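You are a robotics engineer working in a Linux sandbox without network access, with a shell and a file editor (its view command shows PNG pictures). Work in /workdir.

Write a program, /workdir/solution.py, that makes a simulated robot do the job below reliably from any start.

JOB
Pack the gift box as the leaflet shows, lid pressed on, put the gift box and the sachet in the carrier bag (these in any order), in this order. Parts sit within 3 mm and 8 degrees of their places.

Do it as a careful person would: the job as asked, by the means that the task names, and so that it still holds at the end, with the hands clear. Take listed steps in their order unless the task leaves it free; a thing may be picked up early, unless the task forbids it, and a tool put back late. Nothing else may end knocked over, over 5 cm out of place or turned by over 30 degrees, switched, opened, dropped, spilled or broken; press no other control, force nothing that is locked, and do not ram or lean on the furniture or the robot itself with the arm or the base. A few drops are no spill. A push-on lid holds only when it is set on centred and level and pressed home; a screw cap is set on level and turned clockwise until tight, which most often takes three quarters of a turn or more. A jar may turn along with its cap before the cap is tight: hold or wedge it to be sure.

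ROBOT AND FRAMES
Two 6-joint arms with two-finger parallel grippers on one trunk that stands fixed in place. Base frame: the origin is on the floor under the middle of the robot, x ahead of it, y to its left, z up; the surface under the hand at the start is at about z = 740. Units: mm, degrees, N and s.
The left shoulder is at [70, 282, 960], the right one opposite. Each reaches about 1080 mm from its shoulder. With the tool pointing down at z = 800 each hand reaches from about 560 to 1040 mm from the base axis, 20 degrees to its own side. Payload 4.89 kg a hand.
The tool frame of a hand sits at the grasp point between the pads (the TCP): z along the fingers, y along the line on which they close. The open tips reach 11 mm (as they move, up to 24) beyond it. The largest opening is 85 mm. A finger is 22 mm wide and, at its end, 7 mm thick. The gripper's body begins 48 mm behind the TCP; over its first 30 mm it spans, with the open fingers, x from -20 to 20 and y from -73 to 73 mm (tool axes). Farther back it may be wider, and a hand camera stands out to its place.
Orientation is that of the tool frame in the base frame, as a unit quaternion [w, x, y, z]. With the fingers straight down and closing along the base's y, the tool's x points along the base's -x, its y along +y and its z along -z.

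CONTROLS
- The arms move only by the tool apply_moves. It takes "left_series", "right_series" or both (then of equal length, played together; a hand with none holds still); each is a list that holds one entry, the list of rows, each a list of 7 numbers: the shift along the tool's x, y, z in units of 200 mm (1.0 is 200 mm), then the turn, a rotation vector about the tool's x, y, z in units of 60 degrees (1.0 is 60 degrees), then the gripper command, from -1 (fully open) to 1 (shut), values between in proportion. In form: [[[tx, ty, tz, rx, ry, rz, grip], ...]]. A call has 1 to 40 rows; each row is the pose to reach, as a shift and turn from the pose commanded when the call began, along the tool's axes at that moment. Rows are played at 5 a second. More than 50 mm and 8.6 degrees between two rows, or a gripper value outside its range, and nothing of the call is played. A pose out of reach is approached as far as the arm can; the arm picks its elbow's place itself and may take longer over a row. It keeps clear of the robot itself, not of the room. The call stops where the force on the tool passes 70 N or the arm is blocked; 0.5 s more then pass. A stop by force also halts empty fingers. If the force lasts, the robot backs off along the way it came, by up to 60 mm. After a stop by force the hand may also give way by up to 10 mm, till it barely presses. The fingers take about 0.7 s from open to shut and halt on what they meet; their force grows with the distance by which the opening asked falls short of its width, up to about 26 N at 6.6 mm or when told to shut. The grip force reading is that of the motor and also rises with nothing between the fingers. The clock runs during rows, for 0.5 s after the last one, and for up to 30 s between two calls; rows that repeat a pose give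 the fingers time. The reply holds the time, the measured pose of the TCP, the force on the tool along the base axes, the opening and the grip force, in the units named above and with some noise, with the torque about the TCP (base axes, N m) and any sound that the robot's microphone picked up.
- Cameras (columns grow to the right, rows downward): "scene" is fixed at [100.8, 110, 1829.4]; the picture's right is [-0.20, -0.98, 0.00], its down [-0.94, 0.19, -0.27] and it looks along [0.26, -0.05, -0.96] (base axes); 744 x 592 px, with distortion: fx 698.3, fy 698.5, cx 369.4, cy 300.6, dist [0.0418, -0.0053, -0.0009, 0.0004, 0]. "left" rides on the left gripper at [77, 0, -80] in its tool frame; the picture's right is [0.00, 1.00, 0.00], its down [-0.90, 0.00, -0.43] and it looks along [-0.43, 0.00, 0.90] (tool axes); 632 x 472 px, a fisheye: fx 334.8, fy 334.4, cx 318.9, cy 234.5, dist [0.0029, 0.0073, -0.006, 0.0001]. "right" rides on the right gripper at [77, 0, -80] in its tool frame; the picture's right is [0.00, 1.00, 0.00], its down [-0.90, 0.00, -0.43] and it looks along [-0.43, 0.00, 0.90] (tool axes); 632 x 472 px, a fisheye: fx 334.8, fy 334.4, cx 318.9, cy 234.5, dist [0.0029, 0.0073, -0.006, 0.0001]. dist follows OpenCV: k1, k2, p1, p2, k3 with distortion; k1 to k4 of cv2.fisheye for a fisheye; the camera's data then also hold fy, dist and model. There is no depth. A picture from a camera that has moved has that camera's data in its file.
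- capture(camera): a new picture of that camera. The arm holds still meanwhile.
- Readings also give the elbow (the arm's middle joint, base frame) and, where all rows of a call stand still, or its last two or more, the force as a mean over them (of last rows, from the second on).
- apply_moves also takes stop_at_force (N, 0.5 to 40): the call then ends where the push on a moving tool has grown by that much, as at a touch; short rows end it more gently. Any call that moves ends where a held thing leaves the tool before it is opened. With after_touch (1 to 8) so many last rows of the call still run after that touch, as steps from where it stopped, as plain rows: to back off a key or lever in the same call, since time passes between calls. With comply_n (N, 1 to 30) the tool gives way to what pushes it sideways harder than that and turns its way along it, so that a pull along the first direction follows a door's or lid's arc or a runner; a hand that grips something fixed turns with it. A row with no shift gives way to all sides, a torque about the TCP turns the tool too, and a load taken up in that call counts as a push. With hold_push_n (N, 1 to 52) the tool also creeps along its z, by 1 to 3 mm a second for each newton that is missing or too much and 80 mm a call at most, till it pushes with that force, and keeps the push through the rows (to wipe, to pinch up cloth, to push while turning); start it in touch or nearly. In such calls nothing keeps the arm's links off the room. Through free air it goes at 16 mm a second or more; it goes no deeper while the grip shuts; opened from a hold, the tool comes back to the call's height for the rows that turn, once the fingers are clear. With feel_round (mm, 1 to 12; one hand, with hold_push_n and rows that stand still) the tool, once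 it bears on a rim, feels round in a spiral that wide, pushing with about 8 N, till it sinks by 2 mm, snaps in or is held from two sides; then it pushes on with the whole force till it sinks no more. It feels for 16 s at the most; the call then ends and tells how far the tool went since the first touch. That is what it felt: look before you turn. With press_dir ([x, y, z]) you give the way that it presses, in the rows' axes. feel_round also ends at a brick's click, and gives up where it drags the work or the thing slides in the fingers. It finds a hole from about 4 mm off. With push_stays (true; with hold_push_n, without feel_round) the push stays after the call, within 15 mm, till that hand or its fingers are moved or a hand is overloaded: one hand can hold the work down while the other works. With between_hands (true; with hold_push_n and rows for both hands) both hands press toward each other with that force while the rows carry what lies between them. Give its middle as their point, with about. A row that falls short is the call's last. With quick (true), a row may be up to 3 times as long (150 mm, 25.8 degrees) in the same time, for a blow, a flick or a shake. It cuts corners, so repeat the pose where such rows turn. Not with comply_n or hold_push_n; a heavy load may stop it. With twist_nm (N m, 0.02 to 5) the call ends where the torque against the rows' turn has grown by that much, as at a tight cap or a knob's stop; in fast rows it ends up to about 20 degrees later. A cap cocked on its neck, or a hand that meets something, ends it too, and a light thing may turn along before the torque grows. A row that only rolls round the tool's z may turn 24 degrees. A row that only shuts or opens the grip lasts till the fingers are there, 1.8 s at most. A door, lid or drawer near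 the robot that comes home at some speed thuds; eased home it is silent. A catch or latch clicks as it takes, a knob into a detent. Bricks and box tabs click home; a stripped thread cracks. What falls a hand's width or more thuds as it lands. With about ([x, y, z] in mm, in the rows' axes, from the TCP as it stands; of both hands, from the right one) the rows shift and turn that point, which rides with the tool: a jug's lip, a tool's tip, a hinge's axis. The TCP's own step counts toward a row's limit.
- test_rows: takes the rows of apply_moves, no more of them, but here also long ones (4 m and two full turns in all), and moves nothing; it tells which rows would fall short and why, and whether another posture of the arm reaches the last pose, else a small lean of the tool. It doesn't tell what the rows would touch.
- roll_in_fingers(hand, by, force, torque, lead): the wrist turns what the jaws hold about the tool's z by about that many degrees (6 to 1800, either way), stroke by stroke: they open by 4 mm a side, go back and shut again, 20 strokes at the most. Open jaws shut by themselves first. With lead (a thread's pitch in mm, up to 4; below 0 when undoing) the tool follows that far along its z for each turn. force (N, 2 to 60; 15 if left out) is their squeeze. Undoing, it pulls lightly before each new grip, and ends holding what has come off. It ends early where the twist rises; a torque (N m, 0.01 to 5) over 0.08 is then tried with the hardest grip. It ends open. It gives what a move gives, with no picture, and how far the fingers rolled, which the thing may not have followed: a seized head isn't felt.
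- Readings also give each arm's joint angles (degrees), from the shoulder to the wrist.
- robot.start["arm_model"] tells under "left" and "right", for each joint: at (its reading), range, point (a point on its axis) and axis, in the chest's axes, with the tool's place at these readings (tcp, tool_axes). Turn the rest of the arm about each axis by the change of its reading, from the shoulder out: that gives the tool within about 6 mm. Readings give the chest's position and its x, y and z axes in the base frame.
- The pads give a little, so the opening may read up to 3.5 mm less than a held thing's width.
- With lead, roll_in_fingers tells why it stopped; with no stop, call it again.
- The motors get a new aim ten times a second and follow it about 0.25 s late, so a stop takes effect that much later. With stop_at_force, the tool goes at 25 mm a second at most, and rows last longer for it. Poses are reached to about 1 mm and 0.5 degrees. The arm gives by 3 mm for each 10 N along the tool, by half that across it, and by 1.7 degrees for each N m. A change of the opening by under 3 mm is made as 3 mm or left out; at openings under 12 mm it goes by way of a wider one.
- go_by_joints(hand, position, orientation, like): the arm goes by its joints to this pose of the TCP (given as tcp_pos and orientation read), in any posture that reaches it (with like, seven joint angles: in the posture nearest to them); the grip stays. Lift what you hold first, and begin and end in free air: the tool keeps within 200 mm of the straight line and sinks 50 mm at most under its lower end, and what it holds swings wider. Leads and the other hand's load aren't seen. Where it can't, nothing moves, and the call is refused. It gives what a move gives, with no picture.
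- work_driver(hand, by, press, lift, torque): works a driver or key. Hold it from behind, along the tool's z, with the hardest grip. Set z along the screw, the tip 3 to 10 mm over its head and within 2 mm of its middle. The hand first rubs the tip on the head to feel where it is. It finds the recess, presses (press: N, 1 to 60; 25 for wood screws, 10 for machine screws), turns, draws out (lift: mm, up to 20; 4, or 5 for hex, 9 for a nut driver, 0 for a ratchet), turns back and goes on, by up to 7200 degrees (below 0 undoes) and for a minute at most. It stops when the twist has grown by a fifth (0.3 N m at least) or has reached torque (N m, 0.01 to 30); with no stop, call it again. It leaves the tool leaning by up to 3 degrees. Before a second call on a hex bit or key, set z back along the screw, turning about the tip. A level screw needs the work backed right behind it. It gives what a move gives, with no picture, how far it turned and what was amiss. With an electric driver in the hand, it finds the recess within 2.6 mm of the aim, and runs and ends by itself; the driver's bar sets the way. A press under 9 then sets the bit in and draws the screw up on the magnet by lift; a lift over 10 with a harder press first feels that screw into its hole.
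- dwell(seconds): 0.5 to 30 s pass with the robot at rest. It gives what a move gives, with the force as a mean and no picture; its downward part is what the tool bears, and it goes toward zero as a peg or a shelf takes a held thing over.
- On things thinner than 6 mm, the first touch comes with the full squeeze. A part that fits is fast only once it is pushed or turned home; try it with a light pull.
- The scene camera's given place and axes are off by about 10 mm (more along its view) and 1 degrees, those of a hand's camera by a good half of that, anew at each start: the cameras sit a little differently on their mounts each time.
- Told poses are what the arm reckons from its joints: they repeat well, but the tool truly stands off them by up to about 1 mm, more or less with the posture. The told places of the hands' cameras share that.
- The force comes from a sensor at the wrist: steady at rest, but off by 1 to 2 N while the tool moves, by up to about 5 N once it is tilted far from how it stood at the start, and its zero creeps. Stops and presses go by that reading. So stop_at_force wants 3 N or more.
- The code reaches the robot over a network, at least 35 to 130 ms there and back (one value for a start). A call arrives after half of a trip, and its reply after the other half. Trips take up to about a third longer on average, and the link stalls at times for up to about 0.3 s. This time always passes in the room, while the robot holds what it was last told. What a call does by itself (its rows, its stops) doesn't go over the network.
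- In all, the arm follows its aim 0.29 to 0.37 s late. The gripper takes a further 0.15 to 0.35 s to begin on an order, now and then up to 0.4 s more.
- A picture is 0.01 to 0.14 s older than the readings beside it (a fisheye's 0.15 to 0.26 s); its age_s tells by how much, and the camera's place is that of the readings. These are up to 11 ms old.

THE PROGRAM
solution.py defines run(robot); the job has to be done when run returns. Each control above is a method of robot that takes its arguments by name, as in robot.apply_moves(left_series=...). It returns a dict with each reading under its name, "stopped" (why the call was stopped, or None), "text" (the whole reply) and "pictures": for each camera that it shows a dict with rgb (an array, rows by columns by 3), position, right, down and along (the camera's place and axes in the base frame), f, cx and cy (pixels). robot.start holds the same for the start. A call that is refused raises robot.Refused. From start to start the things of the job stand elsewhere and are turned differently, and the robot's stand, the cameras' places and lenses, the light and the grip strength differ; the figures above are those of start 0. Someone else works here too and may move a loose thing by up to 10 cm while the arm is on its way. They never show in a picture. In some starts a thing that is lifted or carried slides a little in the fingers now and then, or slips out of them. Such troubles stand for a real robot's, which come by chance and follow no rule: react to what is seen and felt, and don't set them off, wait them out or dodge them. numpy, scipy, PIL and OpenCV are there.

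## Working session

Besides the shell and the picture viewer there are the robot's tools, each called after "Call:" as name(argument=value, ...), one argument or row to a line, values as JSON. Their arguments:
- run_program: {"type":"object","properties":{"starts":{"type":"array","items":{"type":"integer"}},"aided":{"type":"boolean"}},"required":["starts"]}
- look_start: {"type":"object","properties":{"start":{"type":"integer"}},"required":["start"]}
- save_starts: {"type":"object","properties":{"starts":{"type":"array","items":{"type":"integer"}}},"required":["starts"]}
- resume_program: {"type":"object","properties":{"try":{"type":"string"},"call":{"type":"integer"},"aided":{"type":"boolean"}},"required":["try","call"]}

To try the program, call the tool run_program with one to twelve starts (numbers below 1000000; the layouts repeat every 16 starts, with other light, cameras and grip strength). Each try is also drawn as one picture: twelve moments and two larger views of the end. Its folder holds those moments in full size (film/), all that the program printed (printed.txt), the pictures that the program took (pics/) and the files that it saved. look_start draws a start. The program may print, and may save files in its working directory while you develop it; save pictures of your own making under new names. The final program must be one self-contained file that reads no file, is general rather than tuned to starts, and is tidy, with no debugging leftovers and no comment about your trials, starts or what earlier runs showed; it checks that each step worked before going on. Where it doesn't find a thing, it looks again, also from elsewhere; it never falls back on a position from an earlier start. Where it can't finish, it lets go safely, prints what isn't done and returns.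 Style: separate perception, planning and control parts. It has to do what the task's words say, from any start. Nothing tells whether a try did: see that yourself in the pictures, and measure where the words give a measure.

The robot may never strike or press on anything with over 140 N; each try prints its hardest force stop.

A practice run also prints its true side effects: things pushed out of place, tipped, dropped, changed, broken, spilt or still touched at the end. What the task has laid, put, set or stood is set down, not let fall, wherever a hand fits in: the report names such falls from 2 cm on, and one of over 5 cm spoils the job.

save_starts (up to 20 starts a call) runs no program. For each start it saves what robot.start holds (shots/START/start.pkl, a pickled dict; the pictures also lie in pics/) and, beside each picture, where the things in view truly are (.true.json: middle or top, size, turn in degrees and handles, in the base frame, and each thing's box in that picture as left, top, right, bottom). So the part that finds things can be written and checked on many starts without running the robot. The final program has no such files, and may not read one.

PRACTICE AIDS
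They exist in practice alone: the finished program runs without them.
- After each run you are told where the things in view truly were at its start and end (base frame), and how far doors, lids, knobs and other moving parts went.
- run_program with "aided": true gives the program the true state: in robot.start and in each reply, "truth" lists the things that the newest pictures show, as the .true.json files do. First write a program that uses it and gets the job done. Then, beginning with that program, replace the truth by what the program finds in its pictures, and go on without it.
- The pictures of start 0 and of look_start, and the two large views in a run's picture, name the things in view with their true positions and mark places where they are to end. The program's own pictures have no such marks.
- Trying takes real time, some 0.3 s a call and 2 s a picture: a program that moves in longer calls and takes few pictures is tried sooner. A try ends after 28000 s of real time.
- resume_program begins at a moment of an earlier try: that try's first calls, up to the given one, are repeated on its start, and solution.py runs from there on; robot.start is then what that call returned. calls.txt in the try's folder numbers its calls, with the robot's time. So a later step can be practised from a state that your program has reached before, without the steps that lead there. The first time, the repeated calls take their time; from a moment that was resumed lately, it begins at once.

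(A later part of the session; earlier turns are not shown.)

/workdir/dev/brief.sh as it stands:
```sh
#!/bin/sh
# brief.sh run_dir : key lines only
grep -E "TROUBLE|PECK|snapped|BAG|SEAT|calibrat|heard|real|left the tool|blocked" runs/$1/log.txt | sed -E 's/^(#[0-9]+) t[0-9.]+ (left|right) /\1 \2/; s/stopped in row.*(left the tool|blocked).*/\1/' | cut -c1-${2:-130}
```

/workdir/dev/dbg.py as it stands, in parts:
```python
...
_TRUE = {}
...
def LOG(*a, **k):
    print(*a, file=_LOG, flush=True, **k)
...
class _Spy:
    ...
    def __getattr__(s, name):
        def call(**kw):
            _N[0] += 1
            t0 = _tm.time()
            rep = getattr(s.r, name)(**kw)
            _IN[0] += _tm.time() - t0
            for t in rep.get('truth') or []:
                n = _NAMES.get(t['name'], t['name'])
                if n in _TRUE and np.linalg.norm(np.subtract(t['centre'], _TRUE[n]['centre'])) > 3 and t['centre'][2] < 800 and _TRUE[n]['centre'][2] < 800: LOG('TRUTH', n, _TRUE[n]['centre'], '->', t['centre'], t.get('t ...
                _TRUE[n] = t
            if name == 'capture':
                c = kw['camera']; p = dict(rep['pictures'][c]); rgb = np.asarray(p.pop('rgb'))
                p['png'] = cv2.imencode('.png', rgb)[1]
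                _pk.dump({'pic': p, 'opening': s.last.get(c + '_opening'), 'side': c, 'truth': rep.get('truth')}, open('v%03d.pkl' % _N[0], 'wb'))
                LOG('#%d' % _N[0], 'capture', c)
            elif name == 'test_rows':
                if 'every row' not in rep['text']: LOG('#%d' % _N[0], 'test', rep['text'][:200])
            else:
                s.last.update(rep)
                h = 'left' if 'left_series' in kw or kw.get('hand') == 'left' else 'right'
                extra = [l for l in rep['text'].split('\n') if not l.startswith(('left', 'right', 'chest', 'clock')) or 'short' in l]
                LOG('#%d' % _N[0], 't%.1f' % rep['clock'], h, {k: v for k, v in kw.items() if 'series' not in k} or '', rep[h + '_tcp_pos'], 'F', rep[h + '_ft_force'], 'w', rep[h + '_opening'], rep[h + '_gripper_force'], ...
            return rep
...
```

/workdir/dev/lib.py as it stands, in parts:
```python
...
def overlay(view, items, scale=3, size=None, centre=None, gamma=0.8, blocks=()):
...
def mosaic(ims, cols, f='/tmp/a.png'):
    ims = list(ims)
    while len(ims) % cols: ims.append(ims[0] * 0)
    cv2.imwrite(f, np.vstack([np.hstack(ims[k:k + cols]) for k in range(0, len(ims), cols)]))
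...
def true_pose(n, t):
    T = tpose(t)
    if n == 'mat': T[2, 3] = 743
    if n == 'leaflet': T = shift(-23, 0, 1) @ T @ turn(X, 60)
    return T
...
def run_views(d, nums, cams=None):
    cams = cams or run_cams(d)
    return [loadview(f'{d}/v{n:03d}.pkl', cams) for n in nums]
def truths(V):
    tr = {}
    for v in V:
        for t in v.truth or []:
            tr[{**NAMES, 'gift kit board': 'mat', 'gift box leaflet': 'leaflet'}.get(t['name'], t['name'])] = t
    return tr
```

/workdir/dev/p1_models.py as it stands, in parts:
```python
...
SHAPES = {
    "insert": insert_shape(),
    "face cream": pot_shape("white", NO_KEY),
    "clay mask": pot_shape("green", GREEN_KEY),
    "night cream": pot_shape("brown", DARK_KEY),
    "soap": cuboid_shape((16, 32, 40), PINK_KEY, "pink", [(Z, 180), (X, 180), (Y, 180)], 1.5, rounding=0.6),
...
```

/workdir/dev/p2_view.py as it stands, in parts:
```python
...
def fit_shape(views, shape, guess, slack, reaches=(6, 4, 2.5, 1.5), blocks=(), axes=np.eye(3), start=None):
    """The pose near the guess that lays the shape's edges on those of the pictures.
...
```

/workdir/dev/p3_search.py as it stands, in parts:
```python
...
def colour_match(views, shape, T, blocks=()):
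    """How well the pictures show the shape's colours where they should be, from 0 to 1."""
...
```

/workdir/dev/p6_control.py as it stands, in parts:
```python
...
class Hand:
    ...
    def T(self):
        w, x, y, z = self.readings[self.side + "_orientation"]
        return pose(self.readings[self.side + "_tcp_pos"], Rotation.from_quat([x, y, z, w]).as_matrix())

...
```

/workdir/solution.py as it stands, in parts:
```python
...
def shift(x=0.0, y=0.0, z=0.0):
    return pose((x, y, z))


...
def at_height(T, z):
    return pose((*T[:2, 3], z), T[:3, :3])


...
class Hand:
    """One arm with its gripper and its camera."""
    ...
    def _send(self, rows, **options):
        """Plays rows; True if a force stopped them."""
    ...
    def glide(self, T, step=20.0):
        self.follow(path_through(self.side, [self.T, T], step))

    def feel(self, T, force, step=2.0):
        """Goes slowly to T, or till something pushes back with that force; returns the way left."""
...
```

View /workdir/runs/015_start1/film.png

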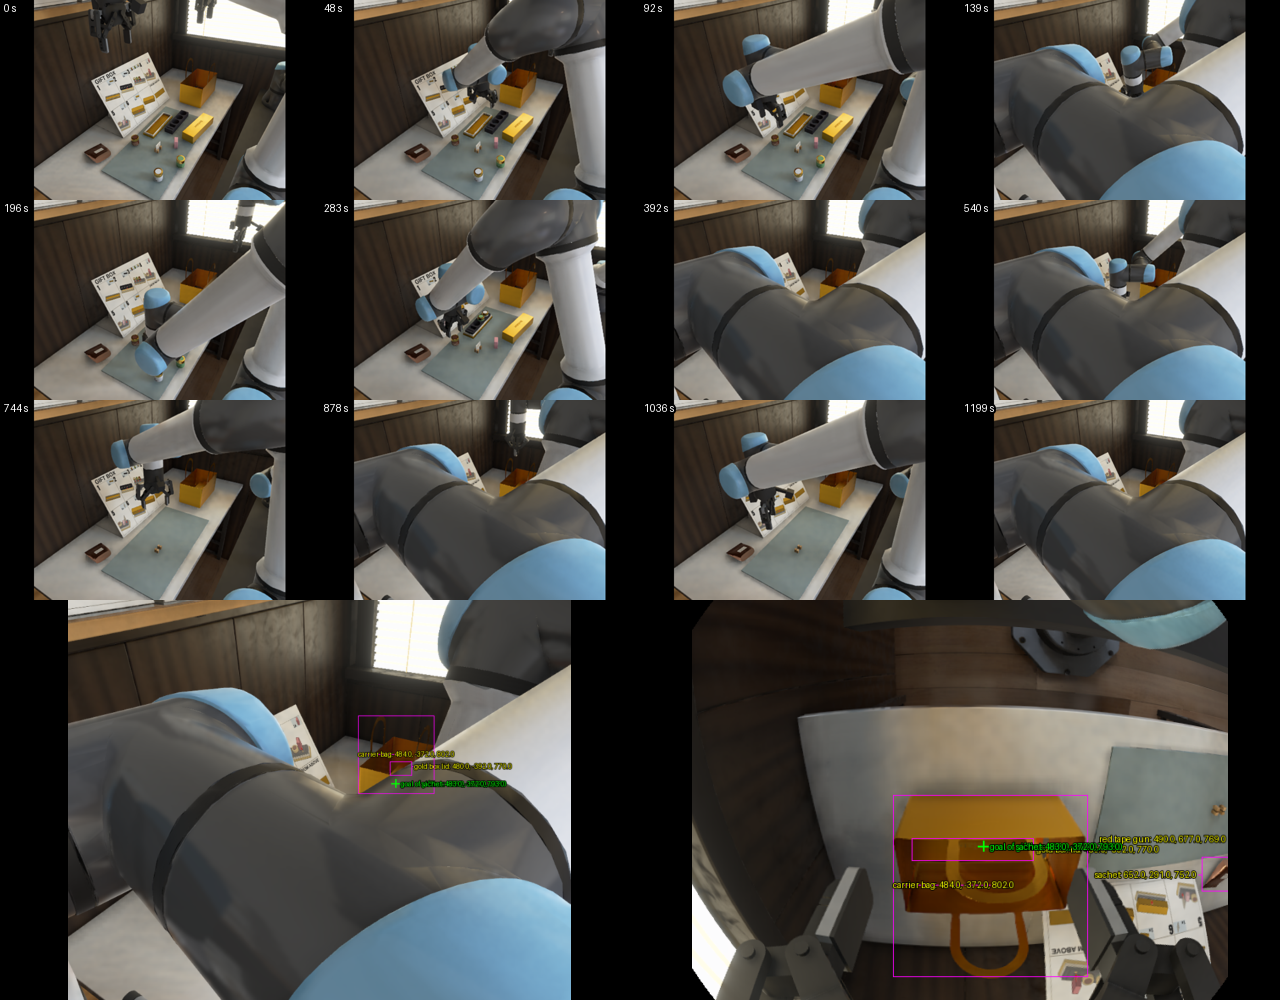

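```bash
cd /workdir && sed -n '/^insert lifted/,/TROUBLE/p' runs/015_start6/log.txt | grep -v "newest\|capture" | cut -c1-170 | sed -E 's/stopped in row.*as was asked.*/STOP/' | head -80
```

```text
insert lifted, weight 0.70 error [ 0.24 -0.    0.39  0.   -0.13  0.  ]
#99 t152.9 right  [533.5, 3.4, 854.6] F [-0.1, 0.3, 0.2] w 6.5 20.9  
insert in hand [ 0.47 -0.51  0.08  0.15 -0.8   0.16] s 0.71 323
box refit 1 [np.float64(0.95), np.float64(0.95)] 148 col 0.99 moved [-0.5   0.19  0.31] err [-1.7 -1.2 -0.1] tilt 0.0
#101 t154.8 right  [534.2, 4.5, 805.6] F [-0.3, -0.1, 0.5] w 6.5 20.2  
insert in hand [ 0.33 -0.15 -0.07 -0.22  0.74 -0.08] s 0.66 324
box refit 2 [np.float64(0.93), np.float64(0.93)] 279 col 1.00 moved [ 0.3  -0.03  0.07] err [-1.4 -1.2  0. ] tilt 0.0
#103 t156.1 right  [535.3, 4.4, 803.5] F [0.1, 0.3, 1.0] w 6.5 20.7  
#104 t157.2 right  [535.3, 3.6, 802.5] F [0.0, 0.2, 0.2] w 6.5 20.4  
aim error [ 0.43 -0.6  -0.39  0.3   0.15  0.03]
TRUTH insert [535.0, 0.0, 779.0] -> [535.0, 0.0, 769.0] 5
#105 t159.4 right {'stop_at_force': 4.5} [534.9, 4.0, 792.6] F [-0.4, -0.1, 1.7] w 6.7 20.4 stopped in row 8 (right hand): the force on the tool changed by as much as was
insert PECK 0 short 6.7
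#106 t160.9 right  [535.1, 4.0, 792.1] F [-0.4, -0.2, 0.5] w 24.0 0.1  
#107 t163.2 right  [534.6, 3.8, 847.3] F [-0.5, -0.5, -0.4] w 24.0 0.2  
#108 t165.1 right  [534.6, 3.8, 847.2] F [-0.6, -0.7, -0.4] w 70.3 0.1  
insert SEAT [-0.02  0.64 -1.17 -0.54 -0.14 -0.93] s 0.33 340 col 0.83
===== pack the face cream 0
face cream holds 10 2 transfers [('left', 0.3, False), ('left', 0.7, False), ('left', 0.8, False), ('right', 1.5, False)]
#111 t181.3 right  [309.2, -354.2, 1069.8] F [-0.2, 0.2, 0.0] w 70.3 0.0  
#115 t186.8 left  [322.6, 261.3, 874.6] F [0.4, 0.7, 0.0] w 85.2 0.0  
face cream refit 1 [np.float64(0.74), np.float64(0.37)] 141 col 1.00 moved [1.03 0.17 0.41] err [0.7 0.2 0.6] tilt 15.6
#117 t188.4 left  [322.6, 261.3, 874.7] F [0.3, 0.7, -0.4] w 52.3 0.1  
#119 t194.3 left  [348.7, 269.2, 853.2] F [0.7, 0.4, 0.5] w 52.3 0.0  
face cream refit 2 [np.float64(0.75), np.float64(0.38)] 235 col 1.01 moved [-0.77  0.34 -0.72] err [-0.1  0.5 -0.1] tilt 13.3
#121 t196.3 left  [339.0, 272.4, 808.9] F [1.2, -0.3, 0.6] w 52.3 0.0  
face cream refit 3 [np.float64(0.76), np.float64(0.36)] 301 col 1.01 moved [ 0.12 -0.28  0.3 ] err [0.  0.2 0.2] tilt 13.1
#123 t198.1 left  [338.9, 272.4, 808.9] F [1.2, -0.3, 0.5] w 52.3 0.1  
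#124 t200.6 left {'stop_at_force': 6} [330.4, 273.5, 781.5] F [1.0, 0.4, 0.4] w 52.3 0.0  
#125 t202.3 left  [330.5, 273.6, 781.5] F [1.0, 0.1, 0.4] w 34.1 10.9  
TRUTH face cream [325.0, 274.0, 763.0] -> [325.0, 274.0, 788.0] 14
#126 t204.0 left  [330.3, 273.5, 806.4] F [0.8, 0.1, -0.5] w 34.1 10.1  
#127 t205.5 left  [330.2, 273.5, 806.3] F [0.7, 0.3, -0.5] w 34.1 10.3  
face cream lifted, weight 1.00 error [-0.11 -0.    0.75 -0.   -0.1  -0.  ]
TRUTH face cream [325.0, 274.0, 788.0] -> [448.0, -10.0, 790.0] 2
#129 t210.8 left  [455.6, -15.3, 806.4] F [1.2, 1.6, 0.4] w 34.1 10.4  
face cream in hand [ 1.14 -0.01 -1.42  0.21  0.41  0.1 ] s 0.85 120
TRUTH face cream [448.0, -10.0, 790.0] -> [448.0, -10.0, 774.0] 2
#131 t212.2 left  [455.7, -14.7, 791.0] F [2.0, 0.8, 0.5] w 34.1 9.7  
TRUTH face cream [448.0, -10.0, 774.0] -> [448.0, -10.0, 767.0] 1
#132 t214.1 left {'stop_at_force': 3.5} [456.1, -15.0, 782.8] F [1.9, 0.9, 0.8] w 33.6 9.4 stopped in row 6 (left hand): the force on the tool changed by as much as was a
#133 t215.6 left  [456.0, -15.0, 782.8] F [1.6, 0.8, 0.7] w 46.1 0.0  
#134 t217.8 left  [479.9, -28.0, 831.0] F [1.4, 0.9, 0.8] w 46.1 0.1  
face cream holds 10 2 transfers [('right', -0.3, True), ('left', 0.0, True)]
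#136 t225.5 left  [271.9, 688.0, 1084.8] F [0.8, -0.7, -0.2] w 46.1 0.0  
#140 t230.1 right  [441.6, 0.7, 877.3] F [0.0, -0.6, 1.0] w 70.3 0.1  
face cream refit 1 [np.float64(0.76), np.float64(0.72)] 141 col 0.85 moved [ 0.08 -1.67  0.01] err [-0.3 -0.6 -0.2] tilt 0.0
#142 t231.8 right  [441.6, 0.7, 877.2] F [0.1, -0.4, 0.9] w 52.3 0.0  
#144 t237.4 right  [448.2, -11.6, 870.6] F [-0.6, -0.3, 0.9] w 52.3 0.1  
face cream refit 2 [np.float64(0.75), np.float64(0.74)] 279 col 0.89 moved [0.05 0.09 0.1 ] err [-0.3 -0.5 -0.1] tilt 0.0
#146 t239.3 right  [447.1, -11.5, 825.4] F [0.0, -0.3, 0.4] w 52.3 0.1  
face cream refit 3 [np.float64(0.75), np.float64(0.73)] 418 col 0.91 moved [ 0.14 -0.07  0.01] err [-0.2 -0.6 -0.1] tilt 0.0
#148 t241.1 right  [447.0, -11.5, 825.5] F [-0.1, -0.5, 0.6] w 52.3 0.1  
#149 t243.8 right {'stop_at_force': 6} [447.4, -11.6, 795.7] F [0.0, -0.3, 0.9] w 52.3 0.1  
#150 t245.9 right  [448.4, -11.7, 796.0] F [0.0, -0.1, 0.4] w 34.1 9.8  
TRUTH face cream [449.0, -12.0, 766.0] -> [449.0, -12.0, 791.0] 0
#151 t247.6 right  [448.4, -11.6, 821.2] F [0.0, 0.0, 0.2] w 34.1 9.9  
#152 t249.1 right  [448.3, -11.6, 821.0] F [0.2, 0.0, 0.4] w 34.1 10.0  
face cream lifted, weight 0.20 error [ 0.46  0.    0.2   0.    0.06 -0.  ]
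#154 t252.6 right  [536.6, 66.9, 878.9] F [0.4, -0.2, -0.6] w 34.1 10.0  
face cream in hand [ 0.92 -0.57 -1.53  0.   -0.   -0.04] s 0.82 102
box refit 1 [np.float64(0.79), np.float64(0.62)] 324 col 0.54 moved [ 0.55 -2.5  -0.02] err [-0.8 -3.7 -0. ] tilt 0.0
#156 t254.4 right  [536.8, 64.8, 828.6] F [0.0, -0.4, 0.5] w 34.1 10.4  
face cream in hand [ 0.1  -0.02 -0.24 -0.02 -0.21 -0.03] s 0.81 102
box refit 2 [np.float64(0.74), np.float64(0.57)] 571 col 0.59 moved [ 0.04 -0.15 -0.04] err [-0.8 -3.8 -0.1] tilt 0.0
TRUTH face cream [538.0, 64.0, 799.0] -> [537.0, 65.0, 796.0] 1
#158 t255.8 right  [535.8, 66.0, 825.4] F [0.1, -0.3, 0.1] w 34.1 10.0  
#159 t256.9 right  [536.7, 65.8, 825.2] F [0.0, -0.1, 0.0] w 34.1 10.0  
aim error [ 0.19  0.27 -0.05 -0.33  0.34  0.1 ]
TRUTH face cream [538.0, 65.0, 796.0] -> [538.0, 64.0, 770.0] 1
#160 t260.6 right {'stop_at_force': 4.5} [537.1, 65.3, 800.1] F [0.3, 0.0, 0.8] w 34.1 9.3 stopped in row 15 (right hand): the force on the tool changed by as much as was
face cream PECK 0 short 1.9
#161 t262.3 right  [537.0, 65.3, 800.1] F [-0.1, 0.0, 0.4] w 43.9 0.2  
#162 t264.6 right  [536.5, 65.3, 855.1] F [-0.5, -0.5, 0.4] w 43.9 0.0  
#163 t266.3 right  [536.5, 65.3, 855.0] F [-0.4, -0.3, 0.6] w 70.1 0.0  
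face cream SEAT [-0.09  1.03  1.37 -0.8   1.97 -0.01] s 0.82 92 col 0.88
===== pack the clay mask 0
clay mask holds 12 2 transfers [('right', -0.2, True), ('left', 0.1, True)]
#168 t271.0 right  [346.2, 140.7, 877.3] F [-0.2, -0.1, 0.0] w 70.1 0.1  
clay mask refit 1 [np.float64(0.8), np.float64(0.77), np.float64(0.44)] 141 col 0.99 moved [ 0.56 -0.72 -0.21] err [ 0.2 -1.4 -0.2] tilt 0.0
```

```bash
cd /workdir && sh dev/brief.sh 015_start11; sed -n '/^lid lifted/,/TROUBLE/p' runs/015_start11/log.txt | grep -v "newest\|capture" | cut -c1-170 | sed -E 's/stopped in row.*as was asked.*/STOP/' | head -42
```

```text
calibration starts 1 support 0.90
calibrated left [-1.61  5.31  2.49  0.88 -0.8   0.48] [0.] [1.16 1.16 1.31] [array([ 0.1,  0.3, -0.3]), array([ 0.1, -0.2, -0.4])]
calibration starts 1 support 0.92
calibrated right [-5.84  3.52  1.49  0.33  0.78 -0.15] [0.] [1.13 1.13 1.26] [array([-0.9,  0.9,  0. ]), array([-0.7,  0.7,  0. ])
insert PECK 0 short 13.0
insert PECK 1 short 13.5
insert PECK 2 short 6.2
insert SEAT [-1.93  0.43  4.3   0.57 -0.82 -0.21] s 0.64 323 col 0.71
face cream PECK 0 short 2.5
face cream SEAT [-0.34 -0.9   2.3  -0.11  2.53 -0.03] s 0.86 94 col 0.86
TROUBLE the clay mask is not where it was w157.pkl
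clay mask PECK 0 short 3.2
clay mask SEAT [-1.01 -0.54  2.86  0.56  1.72 -0.08] s 0.77 97 col 0.90
TROUBLE the night cream is not where it was w263.pkl
night cream PECK 0 short 2.0
night cream SEAT [ 1.2  -0.7   2.33  0.99  1.5  -0.08] s 0.63 94 col 0.91
soap PECK 0 short 2.2
soap SEAT [ 0.1  -0.22  2.32  0.96  0.61  0.67] s 0.93 84 col 1.01
tag PECK 0 short 6.1
tag SEAT [-3.62  1.04  2.36 -0.14 -3.36 -0.86] s 0.88 61 col 0.99
lid PECK 0 short 10.8
lid PECK 1 short 14.7
lid PECK 2 short 14.0
lid PECK 3 short 14.7
lid PECK 4 short 14.8
lid PECK 5 short 14.0
lid PECK 6 short 13.2
lid PECK 7 short 14.0
TROUBLE the lid does not go into its place w456.pkl
lid PECK 0 short 12.1
TROUBLE the box is not where it was w497.pkl
lid PECK 0 short 14.6
lid PECK 1 short 14.4
lid PECK 2 short 11.4
lid PECK 3 short 13.4
lid PECK 4 short 14.1
lid PECK 5 short 6.5
#550 right{'hold_push_n': 17} [461.6, -8.0, 819.7] F [-3.4, -0.3, 17.8] w 0.0 24.6  ['heard: snap']
snapped True height 4.5
lid SEAT [-0.91 -1.23  5.    0.39  0.11  0.36] s 0.93 140 col 1.01
box BAG short -0.5
TROUBLE the sachet is not where it was w617.pkl
TROUBLE the sachet is not where it was w648.pkl
TROUBLE the sachet is not where it was w678.pkl
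TROUBLE the sachet is not where it was w709.pkl
TROUBLE the sachet is not where it was w739.pkl
TROUBLE the sachet is not where it was w773.pkl
TROUBLE the sachet is not where it was w804.pkl
real 1276 in calls 1125 cpu 127 calls 807
lid lifted, weight 1.10 error [ 0.84  0.   -0.2  -0.    0.47 -0.  ]
#409 t688.1 right  [384.9, -26.9, 861.6] F [-0.9, -1.1, 0.3] w 57.2 14.1  
lid in hand [ 0.51  0.12  1.86  0.27  0.04 -0.33] s 0.77 121
box refit 1 [np.float64(0.86), np.float64(0.84)] 55 col 0.72 moved [ 1.4   0.42 -0.02] err [ 2.7  0.4 -6. ] tilt 0.0
#411 t689.9 right  [420.6, -21.4, 841.3] F [-1.1, -0.7, 0.9] w 57.2 14.1  
lid in hand [ 0.04 -0.02 -0.01  0.07 -0.01 -0.01] s 0.75 121
box refit 2 [np.float64(0.8), np.float64(0.81)] 90 col 0.73 moved [-0.75 -0.03  0.01] err [ 1.9  0.3 -6. ] tilt 0.0
#413 t692.0 right  [460.2, -18.0, 835.5] F [-0.4, -0.9, 0.6] w 57.2 14.2  
#414 t693.0 right  [460.3, -17.0, 835.4] F [-0.7, -1.5, 0.7] w 57.2 14.7  
aim error [ 0.22  0.41 -0.25 -0.35  0.43 -0.04]
#415 t697.2 right {'stop_at_force': 4.5} [459.3, -17.0, 804.4] F [-0.5, -0.9, 0.8] w 58.4 18.0 stopped in row 18 (right hand): the force on the tool changed by as much as
lid PECK 0 short 10.8
#416 t699.0 right  [461.2, -17.4, 834.1] F [-0.2, -0.9, 0.0] w 58.4 17.9  
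#418 t701.0 right  [385.2, -26.8, 863.4] F [-0.3, -0.9, 0.3] w 58.4 18.5  
lid in hand [-0.27 -0.04 -1.76 -0.09 -0.01  0.02] s 0.82 111
box refit 1 [np.float64(0.82), np.float64(0.81)] 53 col 0.68 moved [ 0.8  -0.02 -0.01] err [ 2.7  0.3 -6. ] tilt 0.0
#420 t702.7 right  [420.9, -21.5, 840.6] F [-1.5, -1.0, 0.8] w 58.4 18.0  
lid in hand [-0.02 -0.03 -0.09  0.02  0.06 -0.03] s 0.78 111
box refit 2 [np.float64(0.8), np.float64(0.75)] 86 col 0.69 moved [-0.26  0.01  0.01] err [ 2.5  0.3 -6. ] tilt 0.0
#422 t704.8 right  [460.3, -17.7, 833.4] F [-1.3, -1.4, 1.0] w 58.4 18.5  
#423 t705.8 right  [460.3, -17.7, 833.4] F [-1.5, -1.5, 0.8] w 58.4 18.4  
aim error [-0.18  0.03 -0.38 -0.3  -0.07 -0.14]
#424 t709.6 right {'stop_at_force': 4.5} [461.1, -17.4, 806.5] F [0.0, -0.9, 2.0] w 58.4 18.1 stopped in row 16 (right hand): the force on the tool changed by as much as 
lid PECK 1 short 14.7
#425 t711.2 right  [460.0, -17.8, 831.6] F [-0.5, -0.6, -0.3] w 58.4 18.5  
#426 t712.3 right  [460.3, -18.6, 833.4] F [-0.5, -0.8, -0.3] w 58.4 18.1  
#427 t713.3 right  [461.1, -19.7, 834.3] F [-0.5, -0.8, -0.5] w 58.4 17.7  
aim error [ 0.49 -0.77  0.52 -0.06  0.02  0.34]
#428 t717.3 right {'stop_at_force': 4.5} [460.4, -19.3, 805.8] F [-0.5, -0.5, 0.8] w 58.4 18.0 stopped in row 17 (right hand): the force on the tool changed by as much as
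lid PECK 2 short 14.0
#429 t718.9 right  [461.0, -18.4, 831.9] F [-0.6, -1.3, -0.1] w 58.4 18.6  
#430 t719.9 right  [460.0, -16.3, 833.7] F [-0.1, -1.1, 0.3] w 58.4 18.8  
#431 t721.0 right  [461.1, -17.5, 833.5] F [-0.1, -0.9, 0.0] w 58.4 18.4  
aim error [ 0.74 -0.96 -0.29  0.02  0.11 -0.14]
#432 t724.8 right {'stop_at_force': 4.5} [460.4, -16.7, 806.5] F [-0.2, -0.4, 1.2] w 58.4 18.1 stopped in row 16 (right hand): the force on the tool changed by as much as
lid PECK 3 short 14.7
#433 t726.4 right  [460.2, -16.1, 831.8] F [-0.5, -1.1, -0.6] w 58.4 18.8  
#434 t727.4 right  [461.3, -17.3, 833.7] F [-0.4, -1.1, -0.1] w 58.4 18.5  
#435 t728.5 right  [462.4, -18.4, 833.8] F [-0.7, -0.9, 0.2] w 58.4 17.8  
aim error [ 0.73 -0.79  0.01  0.1   0.03 -0.14]
#436 t732.5 right {'stop_at_force': 4.5} [461.7, -17.5, 806.6] F [-0.1, -0.6, 1.1] w 58.4 18.2 stopped in row 17 (right hand): the force on the tool changed by as much as
lid PECK 4 short 14.8
```

```bash
cd /workdir && grep -E "TRUTH (box|insert)|^box refit|PECK|aim error|insert in hand" runs/015_start11/log.txt | sed -E 's/np.float64//g' | cut -c1-150 | head -60
```

```text
box refit 4 [(0.71), (0.67)] 468 col 0.92 moved [ 2.38 -0.85 -7.75] err [ 8.7  0.  -6. ] tilt 0.0
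box refit 5 [(0.92), (0.77)] 820 col 0.95 moved [ 4.08 -2.04 -5.41] err [ 4.2 -2.2 -5.8] tilt 0.0
TRUTH insert [361.0, -31.0, 758.0] -> [361.0, -31.0, 783.0] 0
insert in hand [-0.73 -0.05 -0.19  0.14 -0.69 -0.11] s 0.66 309
box refit 1 [(0.97), (0.9)] 148 col 0.94 moved [ 2.07 -2.81 -6.  ] err [ 1.3 -2.1 -6. ] tilt 0.0
insert in hand [0.55 0.19 0.72 0.18 0.43 0.05] s 0.64 312
box refit 2 [(0.95), (0.86)] 223 col 0.97 moved [ 0.06 -0.    0.  ] err [ 1.4 -2.1 -6. ] tilt 0.0
aim error [ 0.24  0.29 -0.1  -0.29  0.05 -0.23]
TRUTH insert [456.0, -11.0, 773.0] -> [456.0, -11.0, 769.0] 4
insert PECK 0 short 13.0
TRUTH insert [456.0, -11.0, 769.0] -> [456.0, -11.0, 776.0] 1
insert in hand [-0.37 -0.3  -0.19  0.91 -0.56 -0.05] s 0.65 312
box refit 1 [(0.92), (0.9)] 147 col 0.96 moved [ 1.81 -0.59 -0.01] err [ 2.2 -1.7 -6. ] tilt 0.0
insert in hand [ 0.36  0.2  -0.04  0.08  0.68  0.09] s 0.65 312
box refit 2 [(0.95), (0.85)] 222 col 0.97 moved [0.01 0.03 0.01] err [ 2.2 -1.6 -6. ] tilt 0.0
aim error [-0.06  0.06 -0.01 -0.14  0.02 -0.26]
insert PECK 1 short 13.5
TRUTH insert [457.0, -11.0, 770.0] -> [458.0, -12.0, 775.0] 1
aim error [-0.13 -0.04  0.49 -0.25  0.01 -0.03]
TRUTH insert [457.0, -10.0, 774.0] -> [457.0, -9.0, 762.0] 0
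insert PECK 2 short 6.2
box refit 1 [(0.9), (0.51)] 326 col 0.60 moved [-0.71  1.7   5.45] err [-0.5  0.1 -0.5] tilt 0.4
box refit 2 [(0.89), (0.48)] 586 col 0.61 moved [0.02 0.08 0.45] err [-0.5  0.1 -0.1] tilt 0.8
aim error [ 0.29 -0.09 -0.22 -0.08  0.13 -0.1 ]
face cream PECK 0 short 2.5
box refit 6 [(0.84), (0.7)] 1523 col 0.72 moved [ 4.32 -2.95 -5.63] err [ 3.9 -2.8 -5.7] tilt 0.0
box refit 1 [(0.85), (0.49)] 356 col 0.66 moved [-4.54  3.04  4.36] err [-0.7  0.2 -1.3] tilt 1.8
box refit 2 [(0.86), (0.47)] 636 col 0.68 moved [0.06 0.11 0.83] err [-0.6  0.3 -0.5] tilt 1.6
aim error [-0.09  0.49 -0.07  0.07  0.08  0.29]
clay mask PECK 0 short 3.2
box refit 6 [(0.8), (0.65)] 1337 col 0.88 moved [ 4.32 -1.58 -5.33] err [ 3.7 -1.2 -5.8] tilt 0.0
box refit 1 [(0.83), (0.55)] 224 col 0.56 moved [-4.66  2.04  3.03] err [-1.   0.8 -2.8] tilt 2.6
box refit 2 [(0.79), (0.49)] 499 col 0.83 moved [-0.01  0.23  1.79] err [-1.  1. -1.] tilt 2.3
aim error [ 0.18 -0.44 -0.18  0.13  0.3   0.14]
night cream PECK 0 short 2.0
box refit 1 [(0.76), (0.53)] 219 col 0.84 moved [ 0.43 -1.33  1.01] err [-0.5 -0.3 -0. ] tilt 2.1
box refit 2 [(0.77), (0.51)] 432 col 0.90 moved [-0.15  0.61  0.18] err [-0.7  0.3  0.2] tilt 1.4
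aim error [ 0.06  0.4  -0.46  0.07  0.08  0.26]
soap PECK 0 short 2.2
box refit 1 [(0.74), (0.45)] 189 col 0.97 moved [-0.09 -0.12 -0.19] err [-0.8  0.2 -0. ] tilt 1.4
box refit 2 [(0.79), (0.59)] 358 col 0.89 moved [ 2.04 -0.25 -5.97] err [ 1.3 -0.1 -6. ] tilt 0.0
aim error [-0.   -0.57 -0.16 -0.1  -0.35 -0.  ]
tag PECK 0 short 6.1
box refit 1 [(0.86), (0.84)] 55 col 0.72 moved [ 1.4   0.42 -0.02] err [ 2.7  0.4 -6. ] tilt 0.0
box refit 2 [(0.8), (0.81)] 90 col 0.73 moved [-0.75 -0.03  0.01] err [ 1.9  0.3 -6. ] tilt 0.0
aim error [ 0.22  0.41 -0.25 -0.35  0.43 -0.04]
lid PECK 0 short 10.8
box refit 1 [(0.82), (0.81)] 53 col 0.68 moved [ 0.8  -0.02 -0.01] err [ 2.7  0.3 -6. ] tilt 0.0
box refit 2 [(0.8), (0.75)] 86 col 0.69 moved [-0.26  0.01  0.01] err [ 2.5  0.3 -6. ] tilt 0.0
aim error [-0.18  0.03 -0.38 -0.3  -0.07 -0.14]
lid PECK 1 short 14.7
aim error [ 0.49 -0.77  0.52 -0.06  0.02  0.34]
lid PECK 2 short 14.0
aim error [ 0.74 -0.96 -0.29  0.02  0.11 -0.14]
lid PECK 3 short 14.7
aim error [ 0.73 -0.79  0.01  0.1   0.03 -0.14]
lid PECK 4 short 14.8
aim error [-0.19  0.26 -0.28  0.1   0.03 -0.14]
lid PECK 5 short 14.0
aim error [-0.63 -0.48 -0.28  0.03 -0.06 -0.14]
```

```bash
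cd /workdir && grep -H -E "fixture" runs/015_*/log.txt runs/014_*/log.txt| cut -c1-170; grep -E "refit" runs/015_start11/log.txt | head -14 | sed -E 's/np.float64//g' | cut -c1-150
```

```text
runs/015_start1/log.txt:mat fixture 0.67 [455.09  91.5  743.58] -89.0571842292979 [-0.9  0.5 -7.4]
runs/015_start1/log.txt:leaflet fixture 0.97 [694.83 -47.93 875.4 ] -91.58100168152777 [-22.2   1.1   2.4]
runs/015_start11/log.txt:mat fixture 0.44 [257.79  58.7  742.51] -89.88322208914165 [-108.2    0.7   -8.5]
runs/015_start11/log.txt:leaflet fixture 0.91 [ 597.93 -102.87  873.93] -89.80859305579354 [-21.1   1.1   0.9]
runs/015_start12/log.txt:mat fixture 0.61 [456.01   8.6  743.44] -92.3281090375567 [ 0.   0.6 -7.6]
runs/015_start12/log.txt:leaflet fixture 0.96 [ 694.83 -121.84  875.32] -90.04852934079456 [-22.2   0.2   2.3]
runs/015_start2/log.txt:mat fixture 0.76 [515.49 108.63 743.36] -90.01485751440671 [-0.5  0.6 -7.6]
runs/015_start2/log.txt:leaflet fixture 0.97 [744.89 -21.23 874.94] -90.24922335104502 [-22.1   0.8   1.9]
runs/015_start4/log.txt:mat fixture 0.72 [466.44  42.71 743.33] -89.83008002066256 [-0.6  0.7 -7.7]
runs/015_start4/log.txt:leaflet fixture 0.96 [694.92 -70.91 875.14] -90.1970341347307 [-22.1   1.1   2.1]
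runs/015_start6/log.txt:mat fixture 0.80 [462.58  95.06 742.86] -92.25405302402537 [-0.4  0.1 -8.1]
runs/015_start6/log.txt:leaflet fixture 0.96 [702.39 -36.05 875.09] -90.19722761018258 [-21.6  -0.1   2.1]
runs/015_start7/log.txt:mat fixture 0.67 [466.78  50.81 743.33] -88.3237003427756 [-0.2  0.8 -7.7]
runs/015_start7/log.txt:leaflet fixture 0.95 [701.15 -52.34 875.13] -91.2230028284569 [-21.8   1.7   2.1]
runs/015_start8/log.txt:mat fixture 0.76 [459.58 134.71 742.9 ] -88.1628508134117 [ 0.6  0.7 -8.1]
runs/015_start8/log.txt:leaflet fixture 0.97 [695.33  28.67 875.77] -90.12518774497525 [-21.7   0.7   2.8]
runs/014_start0/log.txt:mat fixture 0.71 [410.8  122.7  743.88] -88.17653234887375 [ 0.8  0.7 -7.1]
runs/014_start0/log.txt:leaflet fixture 0.96 [646.2  -28.68 875.68] -91.26951596561035 [-20.8   1.3   2.7]
runs/014_start10/log.txt:mat fixture 0.87 [463.7  102.97 743.37] -91.01464077023894 [-0.3  2.  -7.6]
runs/014_start10/log.txt:leaflet fixture 0.97 [695.07 -20.83 875.15] -90.12830346710113 [-21.9   1.2   2.1]
runs/014_start5/log.txt:mat fixture 0.60 [396.52  51.   743.58] -92.92382433131647 [-0.5  1.  -7.4]
runs/014_start5/log.txt:leaflet fixture 0.95 [ 652.2  -147.24  874.71] -89.93883999517608 [-22.8   0.8   1.7]
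runs/014_start9/log.txt:mat fixture 0.69 [359.65 154.18 743.73] -91.16955030640216 [ 0.6  1.2 -7.3]
runs/014_start9/log.txt:leaflet fixture 0.97 [597.74  67.97 875.75] -90.10908776033284 [-21.3   1.    2.8]
box refit 4 [(0.71), (0.67)] 468 col 0.92 moved [ 2.38 -0.85 -7.75] err [ 8.7  0.  -6. ] tilt 0.0
insert refit 4 [(0.76), (0.72)] 944 col 0.96 moved [-0.28 -1.78 -5.84] err [6.5 0.  0.1] tilt 0.0
box refit 5 [(0.92), (0.77)] 820 col 0.95 moved [ 4.08 -2.04 -5.41] err [ 4.2 -2.2 -5.8] tilt 0.0
insert refit 5 [(0.86), (0.86)] 1604 col 0.68 moved [-0.22 -0.6   0.04] err [-0.1 -0.3 -0.2] tilt 0.0
lid refit 5 [(0.87), (0.56)] 616 col 0.94 moved [ 0.01 -0.   -0.02] err [-0.9 -0.1  1.2] tilt 6.7
sachet refit 5 [(0.85), (0.63)] 372 col 0.91 moved [ 0.02  0.01 -0.01] err [ 0.1 -0.3 -0.3] tilt 0.4
clay mask refit 5 [(0.78), (0.46)] 532 col 0.97 moved [ 0.05  0.03 -0.05] err [0.1 1.  0.3] tilt 15.2
night cream refit 5 [(0.76), (0.74)] 313 col 0.51 moved [-1.38 -0.04  1.96] err [ 0.4 -0.  -0. ] tilt 90.0
soap refit 5 [(0.84), (0.59)] 702 col 0.99 moved [ 0.01  0.01 -0.04] err [-0.8 -0.4  0.5] tilt 1.2
face cream refit 5 [(0.81), (0.82)] 596 col 0.82 moved [ 0.   -0.02 -0.08] err [ 0.4  0.3 -0.2] tilt 0.0
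tag refit 5 [(0.75), (0.75)] 574 col 0.94 moved [ 0.21 -0.1  -0.43] err [ 0.1 -0.4  0.1] tilt 0.0
bag refit 3 [(0.82), (0.72)] 543 col 0.66 moved [-0.69  0.19 -0.67] err [-1.6  1.3  0.6] tilt 0.0
insert refit 1 [(0.93), (0.93)] 350 col 0.93 moved [ 0.51 -0.19 -0.08] err [-0.4  0.7 -0.1] tilt 0.0
insert refit 2 [(0.92), (0.92)] 746 col 0.97 moved [-0.09 -0.   -0.11] err [-0.5  0.7 -0.2] tilt 0.0
```

```bash
cd /workdir && cat > /tmp/t3.py <<'E'
exec(open('/workdir/dev/lib.py').read())
d='runs/015_start11'
ns=[int(f[-7:-4]) for f in sorted(glob.glob(d+'/v*.pkl'))][:9]
V=run_views(d,ns); tr=truths(V); T=true_pose('mat',tr['mat'])
bad=T.copy(); bad[0,3]=257.8
print(fit_shape(V,SHAPES['mat'],T,[30,30,.5,.1,.1,3],(5,3,2,1.5)).support, colour_match(V,SHAPES['mat'],T), colour_match(V,SHAPES['mat'],bad))
mosaic([overlay(v,[(SHAPES['mat'],T)],scale=0.8) for v in V],3)
E
python3 /tmp/t3.py
```

```text
0.5647339966713119 0.7459168249576519 0.4897223425243463
```

View /tmp/a.png

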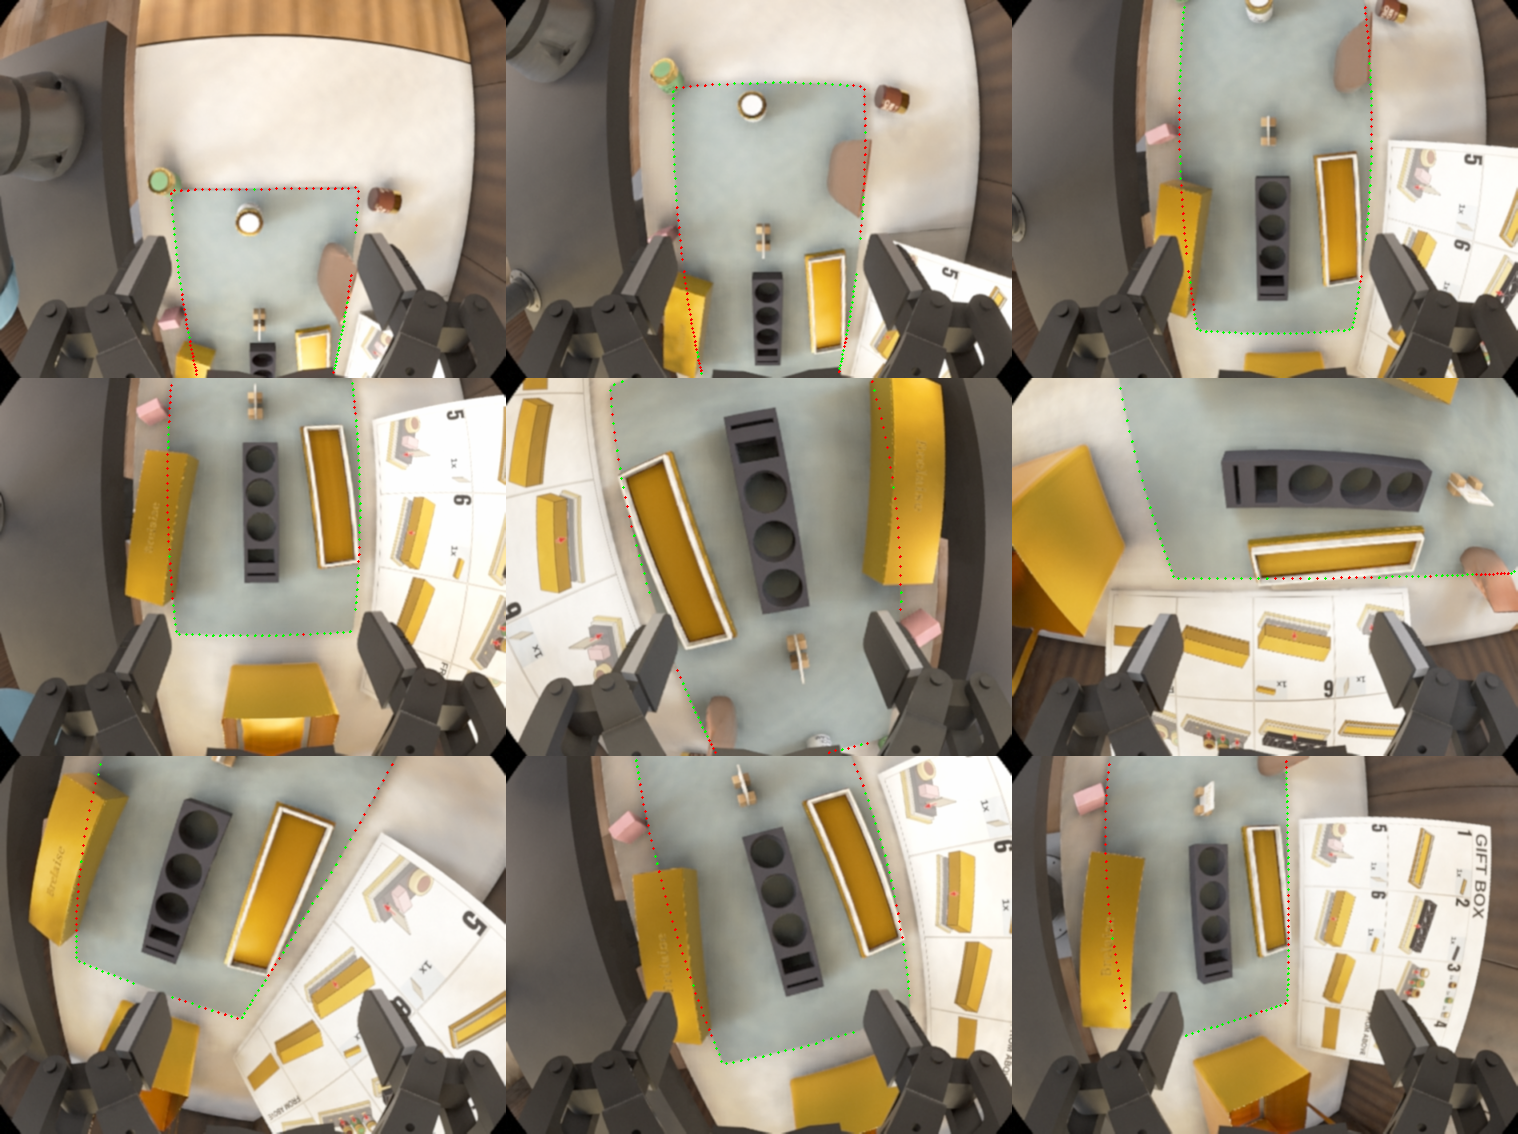

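```bash
cd /workdir && grep -h -E "(insert|lid|tag) PECK|snapped" runs/015_start{1,2,4,7,8,12}/log.txt | tr '\n' ';'; echo; sed -i "s/'F', rep\[h + '_ft_force'\],/'F', rep[h + '_ft_force'], *(['M', rep[h + '_ft_torque']] if len(kw) > 1 else []),/" dev/dbg.py && cat > dev/x_wiggle.py <<'E'

def spiral(radius, turns, n):
    t = np.sqrt(np.arange(1, n + 1) / n)
    return [(radius * s * np.cos(2 * np.pi * turns * s), radius * s * np.sin(2 * np.pi * turns * s)) for s in t]

def run(robot):
    readings = {k: v for k, v in robot.start.items() if k != 'pictures'}
    hand = Hand(robot, 'right', readings); hand.grip = 1.0
    robot.capture(camera='right')
    T0 = shift(0, 2, 0) @ hand.T
    b0 = np.array(_TRUE['box']['centre'])
    for mode, (dx, dy) in [('w', (0, 0)), ('w', (2, 0)), ('w', (0, 2)), ('w', (-2, 0)), ('w', (0, -2)), ('w', (1.5, 1.5)), ('w', (-1.8, 1.8)), ('f', (2, 0)), ('f', (0, 2)), ('f', (-1.8, -1.8))]:
        b = np.array(_TRUE['box']['centre']) - b0
        A = shift(b[0] + dx, b[1] + dy, 0) @ T0
        hand.glide(shift(z=2) @ A); hand.glide(A)
        short = hand.feel(shift(z=-21) @ A, 4.5) - 4
        LOG('>>>', mode, dx, dy, 'short %.1f' % short, _TRUE['insert']['centre'], _TRUE['insert'].get('tilt'), _TRUE['box']['centre'], _TRUE['box']['yaw'])
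        if short > 3:
            hand._send([[0.] * 6 + [1.]] * 6, hold_push_n=3)
            if mode == 'w':
                hand._send([[x / 200, y / 200, 0, 0, 0, 0, 1.] for x, y in spiral(3, 2.5, 40)], hold_push_n=3)
            else:
                hand._send([[0.] * 6 + [1.]] * 4, hold_push_n=6, feel_round=4)
            LOG('>>>   after', 'short %.1f' % (hand.T[2, 3] - A[2, 3] + 17), _TRUE['insert']['centre'], _TRUE['insert'].get('tilt'), _TRUE['box']['centre'], _TRUE['box']['yaw'])
        hand.glide(at_height(hand.T, A[2, 3] + 2), 5)
        LOG('>>>   lifted', _TRUE['insert']['centre'], _TRUE['insert'].get('tilt'), _TRUE['box']['centre'])
E
cat > dev/xbuild.sh <<'E'
#!/bin/sh
cd /workdir && cat dev/p[0-7]_*.py dev/x_$1.py dev/dbg.py > solution.py && python -c "import ast;ast.parse(open('solution.py').read())"
E
sh dev/xbuild.sh wiggle; sed -n '100,106p' runs/015_start6/calls.txt
```

```text
insert PECK 0 short 0.6;tag PECK 0 short -0.6;lid PECK 0 short -0.9;snapped True height -1.6;insert PECK 0 short 0.8;tag PECK 0 short 1.2;lid PECK 0 short -0.3;snapped True height 0.2;insert PECK 0 short 0.3;tag PECK 0 short -0.2;lid PECK 0 short 0.3;snapped True height -1.5;insert PECK 0 short 0.5;tag PECK 0 short -0.2;lid PECK 0 short -0.2;snapped True height -0.3;insert PECK 0 short -0.0;tag PECK 0 short 0.4;lid PECK 0 short -0.5;snapped True height -1.7;insert PECK 0 short 0.6;tag PECK 0 short -0.1;lid PECK 0 short -0.3;snapped True height -1.8;
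100 153.0 s capture
101 154.8 s apply_moves
102 154.9 s capture
103 156.1 s apply_moves
104 157.2 s apply_moves
105 159.4 s apply_moves
106 160.9 s apply_moves
```

Call:
resume_program(
  try="015_start6",
  call=104,
  aided=true,
)

```text
start 6: the program ran to its end; ended at 307 s after 55 calls; force stops 0; side effects: gs insert is still touched; picture: runs/016_start6/film.png
truly, at the start (base frame, mm): gift box middle [535.0, 2.0, 755.0], turned -92.0 degrees; black box insert middle [455.0, 5.0, 758.0], turned -92.0 degrees; mini face cream pot middle [325.0, 274.0, 763.0], turned 98.0 degrees; mini clay mask pot middle [340.0, 153.0, 766.0], turned -61.0 degrees; mini night cream pot middle [520.0, 154.0, 766.0], turned -68.0 degrees; pink guest soap middle [397.0, 135.0, 766.0], turned 41.0 degrees; small thank-you tag middle [455.0, 150.0, 766.0], turned -92.0 degrees; gold box lid middle [372.0, 8.0, 767.0], turned -92.0 degrees; carrier bag middle [481.0, -322.0, 802.0]; sachet middle [518.0, 340.0, 794.0], turned -119.0 degrees
truly, at the end (base frame, mm): gift box middle [546.0, 12.0, 755.0], turned -92.0 degrees; black box insert middle [546.0, 12.0, 782.0], turned -92.0 degrees; mini face cream pot middle [325.0, 274.0, 763.0], turned 99.0 degrees; mini clay mask pot middle [340.0, 153.0, 766.0], turned -61.0 degrees; mini night cream pot middle [520.0, 154.0, 766.0], turned -68.0 degrees; pink guest soap middle [397.0, 135.0, 766.0], turned 41.0 degrees; small thank-you tag middle [455.0, 150.0, 766.0], turned -92.0 degrees; gold box lid middle [372.0, 8.0, 767.0], turned -92.0 degrees; carrier bag middle [481.0, -322.0, 802.0]; sachet middle [518.0, 340.0, 794.0], turned -119.0 degrees; gift kit board middle [463.0, 95.0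, 751.0], turned -92.0 degrees; gift box leaflet middle [724.0, -36.0, 873.0], turned -90.0 degrees; red tape gun middle [490.0, 727.0, 769.0], turned 10.0 degrees; white carton right bottom flap middle [389.0, 958.0, 744.0], turned to -0.0 degrees (shut 90.0, open 0.0)
truly, parts that move: white carton right bottom flap turns from 90 (shut) to 0 (open) degrees: -0 at the start, -0 to -0 on the way, -0 at the end
```

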